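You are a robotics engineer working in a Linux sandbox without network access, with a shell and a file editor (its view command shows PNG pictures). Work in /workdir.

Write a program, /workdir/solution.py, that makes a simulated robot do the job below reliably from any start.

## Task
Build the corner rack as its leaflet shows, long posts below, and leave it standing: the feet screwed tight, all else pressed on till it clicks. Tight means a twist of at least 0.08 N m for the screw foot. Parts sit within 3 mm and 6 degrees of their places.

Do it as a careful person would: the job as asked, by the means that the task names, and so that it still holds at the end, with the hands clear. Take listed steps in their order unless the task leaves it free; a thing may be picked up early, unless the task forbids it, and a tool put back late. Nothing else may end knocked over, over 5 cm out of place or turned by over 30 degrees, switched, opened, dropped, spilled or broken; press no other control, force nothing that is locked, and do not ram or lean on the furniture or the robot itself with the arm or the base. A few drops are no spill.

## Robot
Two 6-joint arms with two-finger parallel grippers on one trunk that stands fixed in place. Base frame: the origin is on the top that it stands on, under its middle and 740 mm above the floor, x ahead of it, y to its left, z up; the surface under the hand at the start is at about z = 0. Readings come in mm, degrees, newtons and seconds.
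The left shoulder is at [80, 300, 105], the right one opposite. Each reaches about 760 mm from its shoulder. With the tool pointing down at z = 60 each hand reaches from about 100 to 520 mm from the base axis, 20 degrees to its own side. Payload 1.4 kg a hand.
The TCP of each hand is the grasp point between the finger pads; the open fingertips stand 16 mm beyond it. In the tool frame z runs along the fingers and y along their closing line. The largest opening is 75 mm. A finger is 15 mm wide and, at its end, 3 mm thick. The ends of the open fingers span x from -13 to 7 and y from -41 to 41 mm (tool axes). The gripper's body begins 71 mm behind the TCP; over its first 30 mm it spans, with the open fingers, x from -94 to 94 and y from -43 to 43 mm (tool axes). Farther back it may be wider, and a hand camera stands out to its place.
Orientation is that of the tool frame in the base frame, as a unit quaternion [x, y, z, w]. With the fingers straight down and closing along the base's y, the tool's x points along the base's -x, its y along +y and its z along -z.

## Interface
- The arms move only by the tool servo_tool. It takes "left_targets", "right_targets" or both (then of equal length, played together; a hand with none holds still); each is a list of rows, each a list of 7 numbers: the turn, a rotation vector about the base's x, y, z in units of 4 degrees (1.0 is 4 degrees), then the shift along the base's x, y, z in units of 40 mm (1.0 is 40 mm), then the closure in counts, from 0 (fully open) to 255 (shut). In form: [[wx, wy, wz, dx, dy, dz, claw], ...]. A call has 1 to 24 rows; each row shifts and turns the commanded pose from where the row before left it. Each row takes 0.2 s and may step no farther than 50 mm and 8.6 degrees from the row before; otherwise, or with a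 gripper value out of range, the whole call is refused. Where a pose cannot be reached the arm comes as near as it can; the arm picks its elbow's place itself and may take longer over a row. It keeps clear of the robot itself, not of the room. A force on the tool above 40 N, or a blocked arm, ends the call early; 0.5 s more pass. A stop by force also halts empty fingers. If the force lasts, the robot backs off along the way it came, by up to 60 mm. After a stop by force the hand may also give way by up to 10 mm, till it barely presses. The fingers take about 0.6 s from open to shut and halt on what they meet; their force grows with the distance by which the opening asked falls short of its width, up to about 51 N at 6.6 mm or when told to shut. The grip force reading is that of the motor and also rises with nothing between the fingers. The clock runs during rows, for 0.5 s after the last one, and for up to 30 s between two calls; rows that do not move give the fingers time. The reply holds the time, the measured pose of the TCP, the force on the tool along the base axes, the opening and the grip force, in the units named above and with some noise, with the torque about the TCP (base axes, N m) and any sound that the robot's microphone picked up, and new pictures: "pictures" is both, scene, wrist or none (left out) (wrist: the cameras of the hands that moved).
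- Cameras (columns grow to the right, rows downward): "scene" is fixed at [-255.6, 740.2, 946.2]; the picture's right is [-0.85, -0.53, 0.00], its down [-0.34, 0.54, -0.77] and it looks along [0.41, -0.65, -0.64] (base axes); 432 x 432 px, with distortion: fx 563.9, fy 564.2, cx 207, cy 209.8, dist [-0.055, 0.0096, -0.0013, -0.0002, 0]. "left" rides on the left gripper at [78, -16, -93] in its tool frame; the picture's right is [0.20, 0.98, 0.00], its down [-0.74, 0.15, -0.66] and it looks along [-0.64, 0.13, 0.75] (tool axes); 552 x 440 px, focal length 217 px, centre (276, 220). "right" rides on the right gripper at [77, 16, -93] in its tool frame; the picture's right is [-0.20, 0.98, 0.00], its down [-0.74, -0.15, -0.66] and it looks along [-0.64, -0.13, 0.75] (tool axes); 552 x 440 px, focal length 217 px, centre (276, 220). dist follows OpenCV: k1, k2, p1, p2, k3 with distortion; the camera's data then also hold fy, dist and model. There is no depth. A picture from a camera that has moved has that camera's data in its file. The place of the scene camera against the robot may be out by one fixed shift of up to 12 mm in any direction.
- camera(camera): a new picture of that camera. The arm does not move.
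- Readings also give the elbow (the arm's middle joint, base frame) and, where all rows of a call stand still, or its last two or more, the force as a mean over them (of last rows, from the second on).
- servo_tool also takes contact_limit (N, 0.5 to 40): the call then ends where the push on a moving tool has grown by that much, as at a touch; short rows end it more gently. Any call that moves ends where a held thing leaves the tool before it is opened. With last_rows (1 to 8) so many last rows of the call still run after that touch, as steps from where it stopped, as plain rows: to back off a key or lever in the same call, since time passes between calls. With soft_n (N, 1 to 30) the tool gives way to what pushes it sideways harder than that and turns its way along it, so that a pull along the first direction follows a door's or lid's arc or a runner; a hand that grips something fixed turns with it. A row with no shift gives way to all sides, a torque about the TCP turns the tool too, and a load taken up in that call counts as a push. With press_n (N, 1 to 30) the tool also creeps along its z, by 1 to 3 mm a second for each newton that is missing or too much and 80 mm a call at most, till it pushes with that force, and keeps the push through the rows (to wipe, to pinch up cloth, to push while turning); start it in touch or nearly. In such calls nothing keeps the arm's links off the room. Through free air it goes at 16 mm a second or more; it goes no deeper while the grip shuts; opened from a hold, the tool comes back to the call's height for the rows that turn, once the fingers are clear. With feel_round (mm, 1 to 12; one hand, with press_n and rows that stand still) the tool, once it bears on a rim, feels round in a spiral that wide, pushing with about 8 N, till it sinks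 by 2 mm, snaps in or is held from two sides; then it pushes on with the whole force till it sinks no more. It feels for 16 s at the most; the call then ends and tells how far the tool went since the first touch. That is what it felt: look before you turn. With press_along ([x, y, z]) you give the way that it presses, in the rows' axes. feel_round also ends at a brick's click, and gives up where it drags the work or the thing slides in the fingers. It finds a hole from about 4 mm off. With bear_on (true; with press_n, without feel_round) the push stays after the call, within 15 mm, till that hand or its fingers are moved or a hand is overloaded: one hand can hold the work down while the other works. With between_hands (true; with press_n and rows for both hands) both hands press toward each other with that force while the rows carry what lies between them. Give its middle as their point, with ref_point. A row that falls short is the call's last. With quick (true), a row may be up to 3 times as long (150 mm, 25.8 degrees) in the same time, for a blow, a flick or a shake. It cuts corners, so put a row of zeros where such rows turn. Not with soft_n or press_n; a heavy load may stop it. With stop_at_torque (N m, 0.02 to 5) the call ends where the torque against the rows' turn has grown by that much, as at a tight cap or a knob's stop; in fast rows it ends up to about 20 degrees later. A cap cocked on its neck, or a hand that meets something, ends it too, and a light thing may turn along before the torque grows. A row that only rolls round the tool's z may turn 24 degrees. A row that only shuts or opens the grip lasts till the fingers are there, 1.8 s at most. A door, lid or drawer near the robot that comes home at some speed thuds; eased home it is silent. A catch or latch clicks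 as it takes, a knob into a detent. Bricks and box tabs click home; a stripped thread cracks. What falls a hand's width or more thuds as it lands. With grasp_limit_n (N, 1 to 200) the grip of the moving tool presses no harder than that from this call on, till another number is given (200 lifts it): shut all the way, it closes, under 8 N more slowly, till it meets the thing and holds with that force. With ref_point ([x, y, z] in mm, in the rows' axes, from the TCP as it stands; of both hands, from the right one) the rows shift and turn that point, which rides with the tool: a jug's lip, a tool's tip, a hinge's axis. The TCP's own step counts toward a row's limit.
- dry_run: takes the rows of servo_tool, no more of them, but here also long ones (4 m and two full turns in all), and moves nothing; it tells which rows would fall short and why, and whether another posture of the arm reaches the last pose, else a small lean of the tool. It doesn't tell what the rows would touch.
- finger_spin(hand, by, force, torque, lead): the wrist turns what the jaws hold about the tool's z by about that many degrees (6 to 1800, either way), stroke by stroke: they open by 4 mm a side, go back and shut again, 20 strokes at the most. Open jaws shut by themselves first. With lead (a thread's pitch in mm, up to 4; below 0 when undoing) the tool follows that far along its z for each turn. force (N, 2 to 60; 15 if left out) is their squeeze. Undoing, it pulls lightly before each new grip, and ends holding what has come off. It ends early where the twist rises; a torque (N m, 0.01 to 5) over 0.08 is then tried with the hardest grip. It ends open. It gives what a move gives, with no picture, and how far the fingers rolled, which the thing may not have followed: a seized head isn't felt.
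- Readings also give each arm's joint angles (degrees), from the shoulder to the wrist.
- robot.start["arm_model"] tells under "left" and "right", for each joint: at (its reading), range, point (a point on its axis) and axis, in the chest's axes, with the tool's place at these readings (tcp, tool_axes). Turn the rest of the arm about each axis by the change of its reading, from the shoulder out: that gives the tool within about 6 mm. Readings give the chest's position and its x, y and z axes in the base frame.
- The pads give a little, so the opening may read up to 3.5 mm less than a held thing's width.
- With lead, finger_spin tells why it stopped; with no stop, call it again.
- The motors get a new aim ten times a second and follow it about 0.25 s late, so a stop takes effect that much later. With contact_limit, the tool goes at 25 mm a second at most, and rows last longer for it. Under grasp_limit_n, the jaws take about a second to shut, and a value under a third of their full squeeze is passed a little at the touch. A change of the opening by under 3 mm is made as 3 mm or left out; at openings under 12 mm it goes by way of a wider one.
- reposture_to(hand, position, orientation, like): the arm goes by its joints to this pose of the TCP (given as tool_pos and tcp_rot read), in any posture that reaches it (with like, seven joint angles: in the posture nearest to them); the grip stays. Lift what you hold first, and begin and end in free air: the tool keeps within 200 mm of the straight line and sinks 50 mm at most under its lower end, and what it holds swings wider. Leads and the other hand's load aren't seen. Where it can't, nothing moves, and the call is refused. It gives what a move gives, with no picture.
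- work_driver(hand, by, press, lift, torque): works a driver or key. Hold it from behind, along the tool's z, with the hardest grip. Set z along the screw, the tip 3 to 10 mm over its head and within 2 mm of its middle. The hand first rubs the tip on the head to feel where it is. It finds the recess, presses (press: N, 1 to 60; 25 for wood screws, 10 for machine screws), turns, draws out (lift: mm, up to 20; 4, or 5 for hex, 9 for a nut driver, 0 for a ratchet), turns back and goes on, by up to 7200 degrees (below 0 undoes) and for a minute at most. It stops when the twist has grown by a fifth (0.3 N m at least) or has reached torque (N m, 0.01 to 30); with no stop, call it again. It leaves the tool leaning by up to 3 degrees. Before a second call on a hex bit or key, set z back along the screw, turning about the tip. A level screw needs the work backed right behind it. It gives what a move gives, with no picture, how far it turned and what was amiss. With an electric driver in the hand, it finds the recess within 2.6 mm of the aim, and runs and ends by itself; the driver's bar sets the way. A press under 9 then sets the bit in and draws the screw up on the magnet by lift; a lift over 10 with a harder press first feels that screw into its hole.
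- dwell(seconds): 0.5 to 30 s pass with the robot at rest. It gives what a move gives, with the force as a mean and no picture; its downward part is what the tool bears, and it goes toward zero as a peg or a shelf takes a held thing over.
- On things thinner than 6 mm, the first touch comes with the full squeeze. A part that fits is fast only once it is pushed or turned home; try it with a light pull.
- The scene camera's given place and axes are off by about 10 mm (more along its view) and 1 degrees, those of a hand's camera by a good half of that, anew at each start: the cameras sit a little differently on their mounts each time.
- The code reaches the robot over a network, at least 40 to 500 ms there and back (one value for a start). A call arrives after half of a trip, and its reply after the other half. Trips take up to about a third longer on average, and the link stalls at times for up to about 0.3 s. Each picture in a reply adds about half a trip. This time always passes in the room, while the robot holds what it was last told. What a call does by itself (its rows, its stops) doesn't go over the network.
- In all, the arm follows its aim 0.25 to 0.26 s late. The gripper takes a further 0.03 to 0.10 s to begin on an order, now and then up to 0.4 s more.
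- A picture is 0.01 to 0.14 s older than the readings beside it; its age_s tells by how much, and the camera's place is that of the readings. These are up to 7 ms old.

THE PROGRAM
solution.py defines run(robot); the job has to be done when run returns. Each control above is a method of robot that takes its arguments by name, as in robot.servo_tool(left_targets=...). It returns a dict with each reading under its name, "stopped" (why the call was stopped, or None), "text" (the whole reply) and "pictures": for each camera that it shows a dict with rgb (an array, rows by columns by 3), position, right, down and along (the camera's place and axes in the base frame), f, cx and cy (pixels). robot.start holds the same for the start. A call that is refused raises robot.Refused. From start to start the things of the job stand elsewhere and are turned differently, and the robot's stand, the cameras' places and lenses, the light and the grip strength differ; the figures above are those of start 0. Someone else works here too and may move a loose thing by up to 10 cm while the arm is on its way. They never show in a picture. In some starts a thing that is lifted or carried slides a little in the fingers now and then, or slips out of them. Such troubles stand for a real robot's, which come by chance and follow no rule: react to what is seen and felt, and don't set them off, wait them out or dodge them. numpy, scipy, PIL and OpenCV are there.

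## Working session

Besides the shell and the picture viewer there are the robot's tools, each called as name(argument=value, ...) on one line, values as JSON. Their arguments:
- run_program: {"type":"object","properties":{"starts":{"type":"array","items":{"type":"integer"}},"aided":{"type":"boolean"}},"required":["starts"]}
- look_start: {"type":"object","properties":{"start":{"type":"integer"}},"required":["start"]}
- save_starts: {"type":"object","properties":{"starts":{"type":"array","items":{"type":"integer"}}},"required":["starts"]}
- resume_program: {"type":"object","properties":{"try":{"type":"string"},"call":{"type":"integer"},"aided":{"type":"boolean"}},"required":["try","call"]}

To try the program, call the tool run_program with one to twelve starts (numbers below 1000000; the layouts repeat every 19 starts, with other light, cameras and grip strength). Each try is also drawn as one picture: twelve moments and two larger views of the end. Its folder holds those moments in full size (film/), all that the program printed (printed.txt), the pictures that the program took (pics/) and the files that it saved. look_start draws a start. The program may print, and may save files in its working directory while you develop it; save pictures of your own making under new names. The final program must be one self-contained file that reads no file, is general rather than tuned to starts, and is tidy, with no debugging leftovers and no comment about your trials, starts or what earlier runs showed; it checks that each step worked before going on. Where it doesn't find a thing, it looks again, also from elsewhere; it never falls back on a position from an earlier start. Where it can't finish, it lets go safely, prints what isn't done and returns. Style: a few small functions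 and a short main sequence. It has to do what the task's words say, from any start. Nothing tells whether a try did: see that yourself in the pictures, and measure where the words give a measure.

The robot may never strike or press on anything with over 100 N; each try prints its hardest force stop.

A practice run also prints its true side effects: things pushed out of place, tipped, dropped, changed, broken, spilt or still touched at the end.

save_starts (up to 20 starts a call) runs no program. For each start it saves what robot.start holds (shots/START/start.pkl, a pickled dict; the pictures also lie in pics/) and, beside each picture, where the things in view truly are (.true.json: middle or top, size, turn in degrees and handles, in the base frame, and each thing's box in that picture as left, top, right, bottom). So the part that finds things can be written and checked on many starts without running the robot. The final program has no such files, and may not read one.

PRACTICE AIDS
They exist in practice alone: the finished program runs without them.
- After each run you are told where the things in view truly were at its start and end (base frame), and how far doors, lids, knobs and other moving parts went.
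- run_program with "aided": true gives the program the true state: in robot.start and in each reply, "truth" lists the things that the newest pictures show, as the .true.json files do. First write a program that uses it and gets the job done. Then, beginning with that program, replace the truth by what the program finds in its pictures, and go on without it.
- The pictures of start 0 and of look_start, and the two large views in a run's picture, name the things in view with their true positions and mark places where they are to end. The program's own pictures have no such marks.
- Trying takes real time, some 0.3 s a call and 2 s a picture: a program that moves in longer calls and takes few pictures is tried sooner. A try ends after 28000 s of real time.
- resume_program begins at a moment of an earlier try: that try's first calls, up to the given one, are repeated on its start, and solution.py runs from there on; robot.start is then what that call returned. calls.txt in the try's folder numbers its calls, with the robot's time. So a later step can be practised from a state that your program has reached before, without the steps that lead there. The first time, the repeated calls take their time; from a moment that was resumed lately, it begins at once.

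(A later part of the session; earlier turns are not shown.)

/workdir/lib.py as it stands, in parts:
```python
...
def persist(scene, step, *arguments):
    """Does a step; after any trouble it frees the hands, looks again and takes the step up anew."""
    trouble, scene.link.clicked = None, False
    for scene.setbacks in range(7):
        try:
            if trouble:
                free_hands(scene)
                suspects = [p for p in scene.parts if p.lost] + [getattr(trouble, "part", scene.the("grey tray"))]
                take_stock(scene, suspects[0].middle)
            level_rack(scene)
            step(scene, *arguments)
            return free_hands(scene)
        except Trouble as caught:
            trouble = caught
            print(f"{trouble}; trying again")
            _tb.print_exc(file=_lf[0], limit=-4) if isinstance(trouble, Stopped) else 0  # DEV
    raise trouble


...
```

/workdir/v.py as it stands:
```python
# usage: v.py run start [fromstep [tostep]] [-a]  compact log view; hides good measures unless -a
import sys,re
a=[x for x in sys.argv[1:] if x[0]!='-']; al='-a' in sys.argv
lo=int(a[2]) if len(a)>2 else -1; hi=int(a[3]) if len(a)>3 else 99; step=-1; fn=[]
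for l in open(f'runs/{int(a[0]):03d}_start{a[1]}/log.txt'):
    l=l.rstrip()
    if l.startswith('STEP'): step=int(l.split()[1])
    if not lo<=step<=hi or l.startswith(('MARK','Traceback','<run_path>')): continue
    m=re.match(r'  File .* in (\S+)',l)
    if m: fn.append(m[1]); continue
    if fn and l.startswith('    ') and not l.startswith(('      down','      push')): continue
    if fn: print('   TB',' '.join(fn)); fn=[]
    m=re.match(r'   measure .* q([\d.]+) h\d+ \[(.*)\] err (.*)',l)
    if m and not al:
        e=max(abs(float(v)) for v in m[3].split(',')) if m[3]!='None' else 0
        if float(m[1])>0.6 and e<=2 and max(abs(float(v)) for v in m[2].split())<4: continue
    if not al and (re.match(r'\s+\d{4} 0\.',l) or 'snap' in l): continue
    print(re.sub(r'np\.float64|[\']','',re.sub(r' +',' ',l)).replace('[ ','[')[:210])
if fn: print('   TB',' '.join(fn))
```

run_program(starts=[42,46,47,53,54,40,43,45,49,56], aided=true)

```text
start 42: the program ran to its end; ended at 2462 s after 1108 calls; force stops 0; side effects: none; picture: runs/034_start42/film.png
truly, at the start (base frame, mm): grey corner tray middle [351.0, -95.0, 15.0], turned 91.0 degrees; screw foot middle [270.0, -254.0, 23.0], turned -90.0 degrees; screw foot middle [270.0, -310.0, 23.0], turned -90.0 degrees; screw foot middle [270.0, -366.0, 23.0], turned -90.0 degrees; long post middle [438.0, -254.0, 59.0], turned -90.0 degrees; long post middle [438.0, -310.0, 59.0], turned -90.0 degrees; long post middle [438.0, -366.0, 59.0], turned -90.0 degrees; pink corner tray middle [208.0, 146.0, 15.0], turned 88.0 degrees; short post middle [382.0, -254.0, 43.0], turned -90.0 degrees; short post middle [382.0, -310.0, 43.0], turned -90.0 degrees; short post middle [382.0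, -366.0, 43.0], turned -90.0 degrees; white corner tray middle [448.0, 135.0, 15.0], turned -89.0 degrees; post finial middle [326.0, -366.0, 25.0], turned -50.0 degrees; post finial middle [209.0, -212.0, 11.0], turned 162.0 degrees; post finial middle [277.0, -422.0, 11.0], turned 161.0 degrees; guard rail middle [493.0, -101.0, 4.0], turned -105.0 degrees
truly, at the end (base frame, mm): grey corner tray middle [259.0, -39.0, 31.0], turned -44.0 degrees; screw foot middle [175.0, 4.0, 14.0], turned 100.0 degrees; screw foot middle [303.0, 6.0, 14.0], turned 122.0 degrees; screw foot middle [306.0, -122.0, 14.0], turned 152.0 degrees; long post middle [303.0, 6.0, 86.0], turned -44.0 degrees; long post middle [306.0, -122.0, 86.0], turned -13.0 degrees; long post middle [175.0, 4.0, 86.0], turned 32.0 degrees; pink corner tray middle [259.0, -39.0, 141.0], turned -44.0 degrees; short post middle [303.0, 7.0, 181.0], turned -14.0 degrees; short post middle [175.0, 3.0, 180.0], turned 1.0 degrees; white corner tray middle [259.0, -39.0, 220.0], turned -44.0 degrees; post finial middle [303.0, 7.0, 239.0], turned 146.0 degrees; post finial middle [306.0, -121.0, 239.0], turned 80.0 degrees; post finial middle [175.0, 3.0, 239.0], turned 92.0 degrees; guard rail middle [493.0, -101.0, 4.0], turned -105.0 degrees; post block middle [375.0, -310.0, 11.0], turned -90.0 degrees
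stock 62; 0 145; 1 235; 2 357; 3 432; 4 465; 5 503; 6 531; 7 583; 8 617; 9 646; 10 677; 11 733; 12 948; 13 977; 14 1041; EXC Trouble('there is no better place for the guard rail') ['persist', 'persist', 'press_on', 'put_in', 'take_for', 'lay_ready']
calls 1109 real 2610

start 46: the program ran to its end; ended at 2584 s after 1104 calls; force stops 0; side effects: none; picture: runs/034_start46/film.png
truly, at the start (base frame, mm): grey corner tray middle [401.0, -74.0, 15.0], turned 81.0 degrees; screw foot middle [237.0, -255.0, 23.0], turned -85.0 degrees; screw foot middle [241.0, -311.0, 23.0], turned -85.0 degrees; screw foot middle [246.0, -367.0, 23.0], turned -85.0 degrees; long post middle [404.0, -241.0, 59.0], turned -85.0 degrees; long post middle [409.0, -297.0, 59.0], turned -85.0 degrees; long post middle [413.0, -353.0, 59.0], turned -85.0 degrees; pink corner tray middle [261.0, 174.0, 15.0], turned -110.0 degrees; short post middle [348.0, -246.0, 43.0], turned -85.0 degrees; short post middle [353.0, -302.0, 43.0], turned -85.0 degrees; short post middle [358.0, -357.0, 43.0], turned -85.0 degrees; white corner tray middle [469.0, 160.0, 15.0], turned -90.0 degrees; post finial middle [555.0, -378.0, 11.0], turned 162.0 degrees; post finial middle [233.0, -83.0, 11.0], turned -84.0 degrees; post finial middle [402.0, -399.0, 11.0], turned 37.0 degrees; guard rail middle [460.0, -293.0, 30.0], turned -85.0 degrees
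truly, at the end (base frame, mm): grey corner tray middle [382.0, -16.0, 31.0], turned -60.0 degrees; screw foot middle [313.0, 49.0, 14.0], turned -65.0 degrees; screw foot middle [403.0, -108.0, 14.0], turned 132.0 degrees; long post middle [437.0, 15.0, 86.0], turned -62.0 degrees; long post middle [403.0, -108.0, 86.0], turned -60.0 degrees; long post middle [313.0, 49.0, 86.0], turned -15.0 degrees; pink corner tray middle [382.0, -16.0, 141.0], turned -60.0 degrees; short post middle [403.0, -108.0, 180.0], turned -45.0 degrees; short post middle [313.0, 49.0, 180.0], turned -16.0 degrees; white corner tray middle [382.0, -16.0, 220.0], turned -60.0 degrees; post finial middle [313.0, 49.0, 239.0], turned -137.0 degrees; post finial middle [437.0, 15.0, 239.0], turned 94.0 degrees; post finial middle [403.0, -108.0, 239.0], turned -39.0 degrees; guard rail middle [333.0, -44.0, 246.0], turned -60.0 degrees; post block middle [346.0, -302.0, 11.0], turned -85.0 degrees; drawer knob middle [430.0, 370.0, 20.0], turned -90.0 degrees
stock 62; 0 178; 1 321; 2 435; 3 482; 4 514; 5 545; 6 577; 7 629; 8 663; 9 691; 10 719; 11 793; 12 851; 13 1005; 14 1069; 15 1104; DONE
calls 1105 real 2176

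start 47: the program ran to its end; ended at 2095 s after 916 calls; force stops 0; side effects: none; picture: runs/034_start47/film.png
truly, at the start (base frame, mm): grey corner tray middle [304.0, -87.0, 15.0], turned 92.0 degrees; screw foot middle [270.0, -254.0, 23.0], turned -90.0 degrees; screw foot middle [270.0, -310.0, 23.0], turned -90.0 degrees; screw foot middle [270.0, -366.0, 23.0], turned -90.0 degrees; long post middle [438.0, -254.0, 59.0], turned -90.0 degrees; long post middle [438.0, -310.0, 59.0], turned -90.0 degrees; long post middle [438.0, -366.0, 59.0], turned -90.0 degrees; pink corner tray middle [233.0, 147.0, 15.0], turned -98.0 degrees; short post middle [382.0, -254.0, 43.0], turned -90.0 degrees; short post middle [382.0, -310.0, 43.0], turned -90.0 degrees; short post middle [382.0, -366.0, 43.0], turned -90.0 degrees; white corner tray middle [461.0, 165.0, 15.0], turned -89.0 degrees; post finial middle [174.0, -94.0, 11.0], turned -153.0 degrees; post finial middle [230.0, -432.0, 11.0], turned -86.0 degrees; post finial middle [466.0, -207.0, 11.0], turned -89.0 degrees; guard rail middle [489.0, -310.0, 30.0], turned -90.0 degrees
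truly, at the end (base frame, mm): grey corner tray middle [375.0, -77.0, 31.0], turned -120.0 degrees; screw foot middle [397.0, 15.0, 14.0], turned 19.0 degrees; screw foot middle [430.0, -109.0, 14.0], turned 58.0 degrees; screw foot middle [307.0, -142.0, 14.0], turned 74.0 degrees; long post middle [430.0, -109.0, 86.0], turned -60.0 degrees; long post middle [307.0, -142.0, 86.0], turned -14.0 degrees; long post middle [397.0, 15.0, 86.0], turned -29.0 degrees; pink corner tray middle [375.0, -77.0, 141.0], turned -120.0 degrees; short post middle [396.0, 15.0, 180.0], turned -119.0 degrees; short post middle [307.0, -142.0, 180.0], turned -60.0 degrees; short post middle [430.0, -109.0, 181.0], turned -60.0 degrees; white corner tray middle [375.0, -77.0, 220.0], turned -120.0 degrees; post finial middle [307.0, -142.0, 239.0], turned -113.0 degrees; post finial middle [188.0, -442.0, 10.0], turned -147.0 degrees; post finial middle [430.0, -109.0, 239.0], turned -114.0 degrees; guard rail middle [489.0, -311.0, 30.0], turned -90.0 degrees
stock 62; 0 143; 1 236; 2 356; 3 429; 4 458; 5 491; 6 524; 7 576; 8 605; 9 634; 10 662; 11 737; 12 766; 13 794; EXC Trouble('the fingers cannot get round the finial') ['persist', 'persist', 'press_on', 'put_in', 'take_for', 'lay_ready', 'free_up']
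calls 917 real 3190

start 53: the program ran to its end; ended at 2177 s after 908 calls; force stops 0; side effects: none; picture: runs/034_start53/film.png
truly, at the start (base frame, mm): grey corner tray middle [333.0, -187.0, 15.0], turned 119.0 degrees; screw foot middle [237.0, -381.0, 23.0], turned -86.0 degrees; screw foot middle [241.0, -437.0, 23.0], turned -86.0 degrees; screw foot middle [246.0, -493.0, 23.0], turned -86.0 degrees; long post middle [404.0, -368.0, 59.0], turned -86.0 degrees; long post middle [409.0, -424.0, 59.0], turned -86.0 degrees; long post middle [413.0, -480.0, 59.0], turned -86.0 degrees; pink corner tray middle [207.0, 65.0, 15.0], turned -177.0 degrees; short post middle [349.0, -373.0, 43.0], turned -86.0 degrees; short post middle [353.0, -428.0, 43.0], turned -86.0 degrees; short post middle [357.0, -484.0, 43.0], turned -86.0 degrees; white corner tray middle [469.0, 60.0, 15.0], turned -90.0 degrees; post finial middle [175.0, -112.0, 11.0], turned 76.0 degrees; post finial middle [171.0, -356.0, 11.0], turned 89.0 degrees; post finial middle [191.0, -536.0, 11.0], turned -130.0 degrees; guard rail middle [460.0, -420.0, 30.0], turned -86.0 degrees
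truly, at the end (base frame, mm): grey corner tray middle [379.0, -140.0, 31.0], turned -88.0 degrees; screw foot middle [349.0, -50.0, 14.0], turned 179.0 degrees; screw foot middle [355.0, -231.0, 14.0], turned 144.0 degrees; long post middle [442.0, -137.0, 86.0], turned -73.0 degrees; long post middle [355.0, -231.0, 86.0], turned -58.0 degrees; long post middle [349.0, -50.0, 86.0], turned 17.0 degrees; pink corner tray middle [379.0, -140.0, 141.0], turned -88.0 degrees; short post middle [442.0, -138.0, 181.0], turned -43.0 degrees; short post middle [355.0, -231.0, 180.0], turned -72.0 degrees; short post middle [349.0, -50.0, 180.0], turned 2.0 degrees; white corner tray middle [379.0, -140.0, 220.0], turned -88.0 degrees; post finial middle [442.0, -138.0, 239.0], turned 60.0 degrees; post finial middle [355.0, -231.0, 239.0], turned -130.0 degrees; post finial middle [349.0, -50.0, 239.0], turned -147.0 degrees; guard rail middle [323.0, -142.0, 246.0], turned -88.0 degrees; drawer knob middle [380.0, 270.0, 20.0], turned -90.0 degrees
stock 62; 0 180; 1 270; 2 385; 3 430; 4 464; 5 495; 6 523; 7 575; 8 607; 9 638; 10 667; 11 725; 12 756; 13 807; 14 875; 15 908; DONE
calls 909 real 1749

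start 54: the program ran to its end; ended at 2231 s after 994 calls; force stops 0; side effects: none; picture: runs/034_start54/film.png
truly, at the start (base frame, mm): grey corner tray middle [385.0, -87.0, 15.0], turned 89.0 degrees; screw foot middle [273.0, -244.0, 23.0], turned -90.0 degrees; screw foot middle [273.0, -300.0, 23.0], turned -90.0 degrees; screw foot middle [272.0, -356.0, 23.0], turned -90.0 degrees; long post middle [441.0, -246.0, 59.0], turned -90.0 degrees; long post middle [441.0, -302.0, 59.0], turned -90.0 degrees; long post middle [440.0, -358.0, 59.0], turned -90.0 degrees; pink corner tray middle [216.0, 171.0, 15.0], turned -90.0 degrees; short post middle [385.0, -245.0, 43.0], turned -90.0 degrees; short post middle [385.0, -301.0, 43.0], turned -90.0 degrees; short post middle [384.0, -357.0, 43.0], turned -90.0 degrees; white corner tray middle [469.0, 160.0, 15.0], turned -90.0 degrees; post finial middle [259.0, -53.0, 11.0], turned -61.0 degrees; post finial middle [211.0, -295.0, 11.0], turned -121.0 degrees; post finial middle [561.0, -337.0, 11.0], turned 67.0 degrees; guard rail middle [422.0, -392.0, 16.0], turned 6.0 degrees
truly, at the end (base frame, mm): grey corner tray middle [364.0, -115.0, 31.0], turned 135.0 degrees; screw foot middle [448.0, -159.0, 14.0], turned -77.0 degrees; screw foot middle [320.0, -160.0, 14.0], turned -130.0 degrees; screw foot middle [319.0, -32.0, 14.0], turned 16.0 degrees; long post middle [448.0, -159.0, 86.0], turned -90.0 degrees; long post middle [319.0, -32.0, 86.0], turned -59.0 degrees; long post middle [320.0, -160.0, 86.0], turned -104.0 degrees; pink corner tray middle [364.0, -115.0, 141.0], turned 135.0 degrees; short post middle [448.0, -159.0, 180.0], turned -45.0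 degrees; short post middle [319.0, -32.0, 180.0], turned -90.0 degrees; short post middle [320.0, -160.0, 181.0], turned -62.0 degrees; white corner tray middle [364.0, -115.0, 220.0], turned 135.0 degrees; post finial middle [320.0, -160.0, 239.0], turned -98.0 degrees; post finial middle [319.0, -32.0, 239.0], turned 146.0 degrees; post finial middle [448.0, -159.0, 239.0], turned -135.0 degrees; guard rail middle [404.0, -75.0, 246.0], turned 135.0 degrees
stock 62; 0 172; 1 298; 2 406; 3 450; 4 480; 5 512; 6 544; 7 597; 8 631; 9 661; 10 691; 11 744; 12 777; 13 848; 14 906; 15 994; DONE
calls 995 real 1924

start 40: the program ran to its end; ended at 2194 s after 1005 calls; force stops 0; side effects: none; picture: runs/034_start40/film.png
truly, at the start (base frame, mm): grey corner tray middle [365.0, -65.0, 15.0], turned 86.0 degrees; screw foot middle [270.0, -254.0, 23.0], turned -90.0 degrees; screw foot middle [270.0, -310.0, 23.0], turned -90.0 degrees; screw foot middle [270.0, -366.0, 23.0], turned -90.0 degrees; long post middle [438.0, -254.0, 59.0], turned -90.0 degrees; long post middle [438.0, -310.0, 59.0], turned -90.0 degrees; long post middle [438.0, -366.0, 59.0], turned -90.0 degrees; pink corner tray middle [209.0, 153.0, 15.0], turned 168.0 degrees; short post middle [382.0, -254.0, 43.0], turned -90.0 degrees; short post middle [382.0, -310.0, 43.0], turned -90.0 degrees; short post middle [382.0, -366.0, 43.0], turned -90.0 degrees; white corner tray middle [447.0, 186.0, 15.0], turned -101.0 degrees; post finial middle [215.0, -210.0, 11.0], turned 80.0 degrees; post finial middle [244.0, -46.0, 11.0], turned 124.0 degrees; post finial middle [322.0, -437.0, 11.0], turned -102.0 degrees; guard rail middle [515.0, -363.0, 15.0], turned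 -144.0 degrees
truly, at the end (base frame, mm): grey corner tray middle [421.0, -74.0, 31.0], turned 150.0 degrees; screw foot middle [513.0, -96.0, 14.0], turned -144.0 degrees; screw foot middle [389.0, -129.0, 14.0], turned -113.0 degrees; screw foot middle [357.0, -5.0, 14.0], turned 78.0 degrees; long post middle [389.0, -129.0, 86.0], turned -45.0 degrees; long post middle [357.0, -5.0, 86.0], turned -44.0 degrees; long post middle [513.0, -96.0, 86.0], turned -46.0 degrees; pink corner tray middle [421.0, -74.0, 141.0], turned 150.0 degrees; short post middle [389.0, -129.0, 181.0], turned -60.0 degrees; short post middle [357.0, -5.0, 180.0], turned -30.0 degrees; short post middle [513.0, -96.0, 180.0], turned 29.0 degrees; white corner tray middle [421.0, -74.0, 220.0], turned 150.0 degrees; post finial middle [357.0, -5.0, 239.0], turned -140.0 degrees; post finial middle [389.0, -129.0, 239.0], turned -114.0 degrees; post finial middle [513.0, -96.0, 239.0], turned -87.0 degrees; guard rail middle [449.0, -26.0, 246.0], turned 150.0 degrees
stock 62; 0 163; 1 293; 2 388; 3 430; 4 460; 5 498; 6 532; 7 582; 8 610; 9 641; 10 673; 11 725; 12 755; 13 811; 14 969; 15 1005; DONE
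calls 1006 real 1921

start 43: the program ran to its end; ended at 2264 s after 964 calls; force stops 0; side effects: none; picture: runs/034_start43/film.png
truly, at the start (base frame, mm): grey corner tray middle [389.0, -182.0, 15.0], turned 107.0 degrees; screw foot middle [270.0, -354.0, 23.0], turned -90.0 degrees; screw foot middle [270.0, -410.0, 23.0], turned -90.0 degrees; screw foot middle [270.0, -466.0, 23.0], turned -90.0 degrees; long post middle [438.0, -354.0, 59.0], turned -90.0 degrees; long post middle [438.0, -410.0, 59.0], turned -90.0 degrees; long post middle [438.0, -466.0, 59.0], turned -90.0 degrees; pink corner tray middle [220.0, 80.0, 15.0], turned -117.0 degrees; short post middle [382.0, -354.0, 43.0], turned -90.0 degrees; short post middle [382.0, -410.0, 43.0], turned -90.0 degrees; short post middle [382.0, -466.0, 43.0], turned -90.0 degrees; white corner tray middle [462.0, 100.0, 15.0], turned -87.0 degrees; post finial middle [245.0, -151.0, 11.0], turned 58.0 degrees; post finial middle [209.0, -403.0, 11.0], turned -89.0 degrees; guard rail middle [489.0, -410.0, 30.0], turned -90.0 degrees; drawer knob middle [380.0, 270.0, 20.0], turned -90.0 degrees
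truly, at the end (base frame, mm): grey corner tray middle [422.0, -123.0, 31.0], turned -120.0 degrees; screw foot middle [477.0, -154.0, 14.0], turned 45.0 degrees; screw foot middle [443.0, -31.0, 14.0], turned 41.0 degrees; screw foot middle [353.0, -188.0, 14.0], turned 95.0 degrees; long post middle [477.0, -154.0, 86.0], turned -103.0 degrees; long post middle [353.0, -188.0, 86.0], turned -14.0 degrees; long post middle [443.0, -31.0, 86.0], turned -44.0 degrees; pink corner tray middle [422.0, -123.0, 141.0], turned -120.0 degrees; short post middle [477.0, -154.0, 181.0], turned -75.0 degrees; short post middle [353.0, -188.0, 180.0], turned -60.0 degrees; short post middle [443.0, -31.0, 181.0], turned -14.0 degrees; white corner tray middle [422.0, -123.0, 220.0], turned -120.0 degrees; post finial middle [477.0, -154.0, 239.0], turned -83.0 degrees; post finial middle [353.0, -188.0, 239.0], turned -84.0 degrees; post finial middle [443.0, -31.0, 239.0], turned -155.0 degrees; guard rail middle [373.0, -96.0, 246.0], turned -119.0 degrees
stock 62; 0 146; 1 250; 2 411; 3 482; 4 512; 5 542; 6 573; 7 624; 8 656; 9 685; 10 714; 11 766; 12 799; 13 854; 14 932; 15 964; DONE
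calls 965 real 1740

start 45: the program ran to its end; ended at 1966 s after 928 calls; force stops 0; side effects: none; picture: runs/034_start45/film.png
truly, at the start (base frame, mm): grey corner tray middle [341.0, -205.0, 15.0], turned 89.0 degrees; screw foot middle [275.0, -367.0, 23.0], turned -96.0 degrees; screw foot middle [269.0, -423.0, 23.0], turned -96.0 degrees; screw foot middle [263.0, -478.0, 23.0], turned -96.0 degrees; long post middle [442.0, -385.0, 59.0], turned -96.0 degrees; long post middle [436.0, -441.0, 59.0], turned -96.0 degrees; long post middle [430.0, -496.0, 59.0], turned -96.0 degrees; pink corner tray middle [207.0, 41.0, 15.0], turned 34.0 degrees; short post middle [387.0, -379.0, 43.0], turned -96.0 degrees; short post middle [381.0, -435.0, 43.0], turned -96.0 degrees; short post middle [374.0, -490.0, 43.0], turned -96.0 degrees; white corner tray middle [456.0, 66.0, 15.0], turned -85.0 degrees; post finial middle [182.0, -249.0, 11.0], turned -162.0 degrees; post finial middle [493.0, -125.0, 11.0], turned -136.0 degrees; post finial middle [503.0, -239.0, 11.0], turned 156.0 degrees; guard rail middle [487.0, -447.0, 30.0], turned -96.0 degrees
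truly, at the end (base frame, mm): grey corner tray middle [337.0, -136.0, 31.0], turned -91.0 degrees; screw foot middle [311.0, -45.0, 14.0], turned 57.0 degrees; screw foot middle [307.0, -226.0, 14.0], turned 168.0 degrees; long post middle [307.0, -226.0, 86.0], turned -31.0 degrees; long post middle [311.0, -45.0, 86.0], turned -15.0 degrees; pink corner tray middle [337.0, -136.0, 141.0], turned -91.0 degrees; short post middle [307.0, -226.0, 180.0], turned -76.0 degrees; short post middle [311.0, -45.0, 180.0], turned -16.0 degrees; white corner tray middle [337.0, -136.0, 220.0], turned -91.0 degrees; post finial middle [307.0, -226.0, 239.0], turned -156.0 degrees; post finial middle [400.0, -138.0, 239.0], turned -112.0 degrees; post finial middle [311.0, -45.0, 239.0], turned -148.0 degrees; guard rail middle [280.0, -135.0, 246.0], turned -91.0 degrees; drawer knob middle [380.0, 270.0, 20.0], turned -90.0 degrees; little drawer middle [270.0, 264.0, 19.0], turned -180.0 degrees; little drawer middle [270.0, 386.0, 19.0], turned -180.0 degrees
stock 62; 0 144; 1 226; 2 339; 3 442; 4 478; 5 513; 6 546; 7 605; 8 637; 9 671; 10 706; 11 764; 12 798; 13 825; 14 891; 15 928; DONE
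calls 929 real 1539

start 49: the program ran to its end; ended at 2132 s after 1038 calls; force stops 0; side effects: none; picture: runs/034_start49/film.png
truly, at the start (base frame, mm): grey corner tray middle [378.0, -68.0, 15.0], turned 95.0 degrees; screw foot middle [284.0, -258.0, 23.0], turned -90.0 degrees; screw foot middle [284.0, -314.0, 23.0], turned -90.0 degrees; screw foot middle [284.0, -370.0, 23.0], turned -90.0 degrees; long post middle [452.0, -260.0, 59.0], turned -90.0 degrees; long post middle [452.0, -316.0, 59.0], turned -90.0 degrees; long post middle [452.0, -372.0, 59.0], turned -90.0 degrees; pink corner tray middle [166.0, 55.0, 15.0], turned 87.0 degrees; short post middle [396.0, -259.0, 43.0], turned -90.0 degrees; short post middle [396.0, -315.0, 43.0], turned -90.0 degrees; short post middle [396.0, -371.0, 43.0], turned -90.0 degrees; white corner tray middle [413.0, 172.0, 15.0], turned -85.0 degrees; post finial middle [210.0, -336.0, 11.0], turned -7.0 degrees; post finial middle [299.0, -204.0, 11.0], turned 16.0 degrees; post finial middle [210.0, -289.0, 11.0], turned -30.0 degrees; guard rail middle [204.0, -137.0, 4.0], turned 72.0 degrees
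truly, at the end (base frame, mm): grey corner tray middle [423.0, -115.0, 31.0], turned 151.0 degrees; screw foot middle [515.0, -135.0, 14.0], turned -67.0 degrees; screw foot middle [392.0, -170.0, 14.0], turned -70.0 degrees; screw foot middle [357.0, -46.0, 14.0], turned -10.0 degrees; long post middle [392.0, -170.0, 86.0], turned -44.0 degrees; long post middle [357.0, -46.0, 86.0], turned -45.0 degrees; long post middle [515.0, -135.0, 86.0], turned -90.0 degrees; pink corner tray middle [423.0, -115.0, 141.0], turned 151.0 degrees; short post middle [515.0, -135.0, 180.0], turned -90.0 degrees; short post middle [357.0, -46.0, 180.0], turned -44.0 degrees; short post middle [392.0, -170.0, 181.0], turned -90.0 degrees; white corner tray middle [423.0, -115.0, 220.0], turned 151.0 degrees; post finial middle [515.0, -135.0, 239.0], turned -134.0 degrees; post finial middle [392.0, -170.0, 239.0], turned -141.0 degrees; post finial middle [357.0, -46.0, 239.0], turned 175.0 degrees; guard rail middle [450.0, -65.0, 246.0], turned 151.0 degrees
stock 62; 0 146; 1 287; 2 399; 3 466; 4 503; 5 537; 6 568; 7 621; 8 653; 9 682; 10 711; 11 794; 12 823; 13 881; 14 938; 15 1038; DONE
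calls 1039 real 1875

start 56: the program ran to its end; ended at 2276 s after 1044 calls; force stops 0; side effects: none; picture: runs/034_start56/film.png
truly, at the start (base frame, mm): grey corner tray middle [380.0, -83.0, 15.0], turned 90.0 degrees; screw foot middle [270.0, -254.0, 23.0], turned -90.0 degrees; screw foot middle [270.0, -310.0, 23.0], turned -90.0 degrees; screw foot middle [270.0, -366.0, 23.0], turned -90.0 degrees; long post middle [438.0, -254.0, 59.0], turned -90.0 degrees; long post middle [438.0, -310.0, 59.0], turned -90.0 degrees; long post middle [438.0, -366.0, 59.0], turned -90.0 degrees; pink corner tray middle [172.0, 114.0, 15.0], turned -171.0 degrees; short post middle [382.0, -254.0, 43.0], turned -90.0 degrees; short post middle [382.0, -310.0, 43.0], turned -90.0 degrees; short post middle [382.0, -366.0, 43.0], turned -90.0 degrees; white corner tray middle [469.0, 160.0, 15.0], turned -90.0 degrees; post finial middle [211.0, -350.0, 11.0], turned 107.0 degrees; post finial middle [215.0, -248.0, 11.0], turned 154.0 degrees; post finial middle [464.0, -215.0, 10.0], turned 89.0 degrees; guard rail middle [512.0, -382.0, 4.0], turned 44.0 degrees
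truly, at the end (base frame, mm): grey corner tray middle [299.0, -78.0, 31.0], turned 165.0 degrees; screw foot middle [394.0, -76.0, 14.0], turned -68.0 degrees; screw foot middle [219.0, -28.0, 14.0], turned -24.0 degrees; long post middle [282.0, -139.0, 86.0], turned -15.0 degrees; long post middle [219.0, -28.0, 86.0], turned 1.0 degrees; long post middle [394.0, -76.0, 86.0], turned -45.0 degrees; pink corner tray middle [299.0, -78.0, 141.0], turned 165.0 degrees; short post middle [394.0, -76.0, 180.0], turned -16.0 degrees; short post middle [219.0, -28.0, 180.0], turned -29.0 degrees; white corner tray middle [299.0, -78.0, 220.0], turned 165.0 degrees; post finial middle [219.0, -28.0, 239.0], turned 68.0 degrees; post finial middle [282.0, -139.0, 239.0], turned 145.0 degrees; post finial middle [394.0, -76.0, 239.0], turned 70.0 degrees; guard rail middle [314.0, -24.0, 246.0], turned 165.0 degrees; post block middle [375.0, -310.0, 11.0], turned -90.0 degrees; drawer knob middle [380.0, 370.0, 20.0], turned -90.0 degrees
stock 62; 0 162; 1 305; 2 409; 3 473; 4 503; 5 532; 6 569; 7 621; 8 654; 9 682; 10 710; 11 762; 12 840; 13 896; 14 958; 15 1044; DONE
calls 1045 real 2118
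```

```bash
cd /workdir; grep -H "trying again" runs/034_start*/log.txt | sed 's/runs.034_start//; s/.log.txt//; s/; trying again//' | cut -c1-110 | uniq -c; python3 v.py 34 47 14 14 | head -12;  python3 v.py 34 42 3 3 | head -4; python3 v.py 34 42 15 15 | head -3
```

```text
      2 42:the finial does not go into its socket
      7 42:there is no better place for the guard rail
      1 43:the foot is not where it was
      1 46:stopped in row 3 (right hand): the held thing left the tool; the commanded pose is now the measured one
      1 46:the finial is not where it was
      7 47:the fingers cannot get round the finial
      1 49:the guard rail is not where it was
      1 54:the guard rail is not where it was
      1 56:the guard rail is not where it was
STEP 14 finial call 794 t 1666.2
 push out finial [229.4 -432.7 10.4] [-44. 9.4 0. ] 13.490173713453592
 measure finial q0.80 h56 [0.6 0. 0.1 1.4 -2.2 -0. ] err 1,-3,-1
 seek: lost [] 9
the fingers cannot get round the finial; trying again
 seek: lost [] 6
the fingers cannot get round the finial; trying again
 seek: lost [] 9
the fingers cannot get round the finial; trying again
 seek: lost [] 6
the fingers cannot get round the finial; trying again
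 seek: lost [] 6
STEP 3 turning the grey tray over call 357 t 800.0
 site 260 -40 225 6.9 35.5 [(inf, 10.3), (2.9, inf), (1.6, 30.6), (3.7, 33.1), (inf, 10.9), (inf, 11.1)]
 relocate finial right [207.4 -211.5 10.4] [317.5 107.3 10.4] [12.2 13.6 11.4 12.7 11.3 10.5 13.7 9.5 12.3 10. ]
 gripped finial at 27.0 of 28.9 [-0. 0.2 -0. 0.3 -0.7 -0.4]
STEP 15 guard rail call 1041 t 2153.2
there is no better place for the guard rail; trying again
 seek: lost [] 6
```

```bash
cd /workdir && python3 v.py 34 46 12 13 | grep -B4 -A7 "left the tool" | cut -c1-150; echo; python3 v.py 34 42 12 12 -a | cut -c1-150 | head -24; echo; for s in 49 54 56; do python3 v.py 34 $s 15 15 -a | grep -B4 "not where" | cut -c1-130; done;  python3 v.py 34 43 0 2 -a | grep -B2 -A3 "not where" | cut -c1-130
```

```text
 push out finial [401.6 -397.1 10.4] [-24.9 -1.7 0. ] 15.466320475747406
 stock guard rail q0.53 h269 [-2.2 0.5 -0.5 -0.8 -0.4 -0.4]
 seek: lost [] 9
 relocate finial right [378.8 -407.3 10.4] [172.5 10.7 10.4] [16. 14.3 15.5 14.1 14.1]
 # 895 {stopped: stopped in row 3 (right hand): the held thing left the tool; the comma}
stopped in row 3 (right hand): the held thing left the tool; the commanded pose is now the measured one; trying again
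   TB fetch grasp grip follow
 # 918 {the right forearm leant on something, up to 15 N: }
 # 919 {the right forearm leant on something, up to 22 N: }
 # 921 {the right forearm leant on something, up to 18 N: }
 seek: lost [] 9
 push out finial [379.4 -405. 10.4] [24.8 -3.5 0. ] 14.496136284746845
 measure finial q0.02 h1 [1.5 -0.4 -1.5 -2.4 4.9 -0.7] err 168,8,-0

STEP 12 finial call 733 t 1543.8
== finial right [326.8 -366.7 23.5] 3.9 tilt 44
 measure finial q0.95 h38 [-0.2 -0.3 0.3 0.9 -1.2 0.2] err 2,-2,-1
 gripped finial at 19.2 of 21.0 [0. 0. -0.1 0.4 0.1 1.1]
 together finial [(0, r, 0.89, 32, 1,7,-2), (0, l, 0.91, 20, -0,-1,0), (1, r, 0.78, 187, -0,2,-0), (1, l, 0.6, 424, -0,-2,0)]
 [0.1 -3.3 0.1 -0.4 -0.4 -0.9 0. 0.3 0.3 -1.3 1.3 0.6 0. 0. 0. 0. 0. 0. ] 1.2
 down 2.0 [0.7 -1.4 -0.2 0.7 -0.1 10.4] [1.0, 0.4, 4.0]
 together finial [(0, r, 1.0, 34, 0,5,-1), (0, l, 0.63, 12, 2,2,2), (1, r, 0.82, 199, -1,1,-0), (1, l, 0.66, 750, 1,-1,-0)]
 [-0.2 -2.7 0.1 -0.4 0.2 0.8 0. 0.1 -0. 0.3 -0. 0.3 0. 0. 0. 0. 0. 0. ] 0.4
 down 2.0 [1.3 -1.1 0.1 0.9 2.3 9.6] [1.2, 0.6, 4.9]
 together finial [(0, r, 0.94, 33, -0,6,-2), (0, l, 0.64, 14, 2,3,2), (1, r, 0.85, 225, -1,0,-1), (1, l, 0.62, 735, 2,-0,-1)]
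 [0.7 0.2 -0.4 0.5 -0.2 0. -0. -0. 0.3 0.5 0.8 -0.4 0. 0. 0. 0. 0. 0. ] 0.7
 down 2.0 [1. -0.6 0.1 0.7 0.7 10. ] [1.4, 1.0, 3.7]
 together finial [(0, r, 1.0, 34, -1,6,-2), (0, l, 0.8, 16, -1,-1,1), (1, r, 0.83, 222, -1,1,-1), (1, l, 0.66, 469, -1,-2,-1)]
 [-0.1 -0.2 -0.1 -0.3 0.2 0.5 -0.1 0.1 0. -0.5 -0.3 -0. 0. 0. 0. 0. 0. 0. ] 0.4
 down 2.0 [1.1 -0.9 0.1 0.6 2.6 9.3] [-3.2, -2.2, -1.6]
the finial does not go into its socket; trying again
 down 2.0 [-0.3 -0.5 0. 1.9 -1.6 9.6] [-1.0, 0.9, 6.9]
 measure finial q0.95 h40 [-0.3 -0.1 -0.5 0.1 0.4 0.1] err 2,-1,-1
 seek: lost [] 3
== finial right [327.8 -367.4 23.8] 4.0 tilt 44
 measure finial q0.83 h34 [-0.3 -0.3 -0. -0.9 0.2 0.1] err 1,-1,-1
 gripped finial at 19.2 of 21.0 [0.4 -0.1 0.2 0.4 0.9 -1.1]
 together finial [(0, r, 1.0, 39, -0,5,-2), (0, l, 0.71, 20, 2,2,2), (1, r, 0.78, 188, -2,2,-0), (1, l, 0.64, 740, 1,0,-0)]

STEP 15 guard rail call 938 t 1893.3
 relocate guard rail right [202.1 -137.1 3.6] [215.5 -64.4 3.8] [7.7 9.4 11.9 9.2 7.4 8.6 7. 7.3 7. 6.9]
 measure guard rail q0.71 h131 [0.2 -0.2 -0. -0.7 1.2 -0. ] err -2,1,1
 gripped guard rail at 0.0 of 6.4 [0.2 0.1 0. 0.5 -0.2 -0.1]
the guard rail is not where it was; trying again
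 measure guard rail q0.93 h153 [0.2 -0. 0.2 0.6 -3.7 -1. ] err 1,-1,0
 measure guard rail q0.35 h57 [-0.4 -0.7 0.3 0.1 -0.5 0.4] err -0,0,1
 down -7.0 [0.2 0.2 -0.1 0.3 0.5 -2.9] [-2.2, -0.1, 4.2]
 measure guard rail q0.36 h71 [-2.3 0.8 -0.5 -1.6 -5.8 -0.5] err -2,-6,1
the guard rail is not where it was; trying again
 measure guard rail q0.77 h207 [2.7 4.7 1.3 0.8 -0.3 1.1] err 1,1,1
 measure guard rail q0.59 h161 [0.2 -0.5 -0.9 0. 0.2 -0.2] err -1,1,2
 down -7.0 [0.5 0.3 0. -0.9 1. 0.1] [1.0, 1.3, 5.7]
 measure guard rail q0.36 h99 [-2.4 0.9 1.1 0.4 0.4 -0.1] err 1,-0,0
the guard rail is not where it was; trying again
 measure grey tray q0.94 h292 [0.1 0. 0.1 -3.2 0.5 -0.1] err -1,-2,0
 together foot [(0, r, 0.5, 16, 1,-0,1), (0, l, 0.57, 42, 1,-1,-4), (1, r, 0.96, 285, 1,-1,0), (1, l, 0.28, 105, 0,-6,-5)]
the foot is not where it was; trying again
 stock white tray q0.34 h397 [0.7 -3. 1.4 -0.9 -1.8 -0.1]
 seek: lost [white tray] 9
 seek: lost [] 18
```

```bash
cd /workdir; ls; wc -l src/*.py
```

```text
__pycache__
build.sh
cache
dev.py
e1.py
e2.py
ed.py
fr.py
lg.py
lib.py
m.png
off.py
old
pics
pl.py
runs
seq.py
shots
solution.py
src
st.py
start0
state.py
stocks.py
t.py
t2.py
t3.py
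t4.py
t5.py
t6.py
t7.py
t_find.py
t_rd.py
tab.py
top.py
tr.py
v
v.py
w.sh
x1.py
x2.py
x3.py
x4.py
x5.py
x6.py
x7.py
x8.py
x9.py
xf.py
   140 src/a_geo.py
   208 src/b_shapes.py
   212 src/c_vision.py
   170 src/d_find.py
   116 src/e_calib.py
   169 src/f_arm.py
   286 src/g_plan.py
   244 src/h_skills.py
   108 src/h_stock.py
   164 src/i_feet.py
    43 src/j_flip.py
   224 src/k_rack.py
    76 src/l_main.py
  2160 total
```

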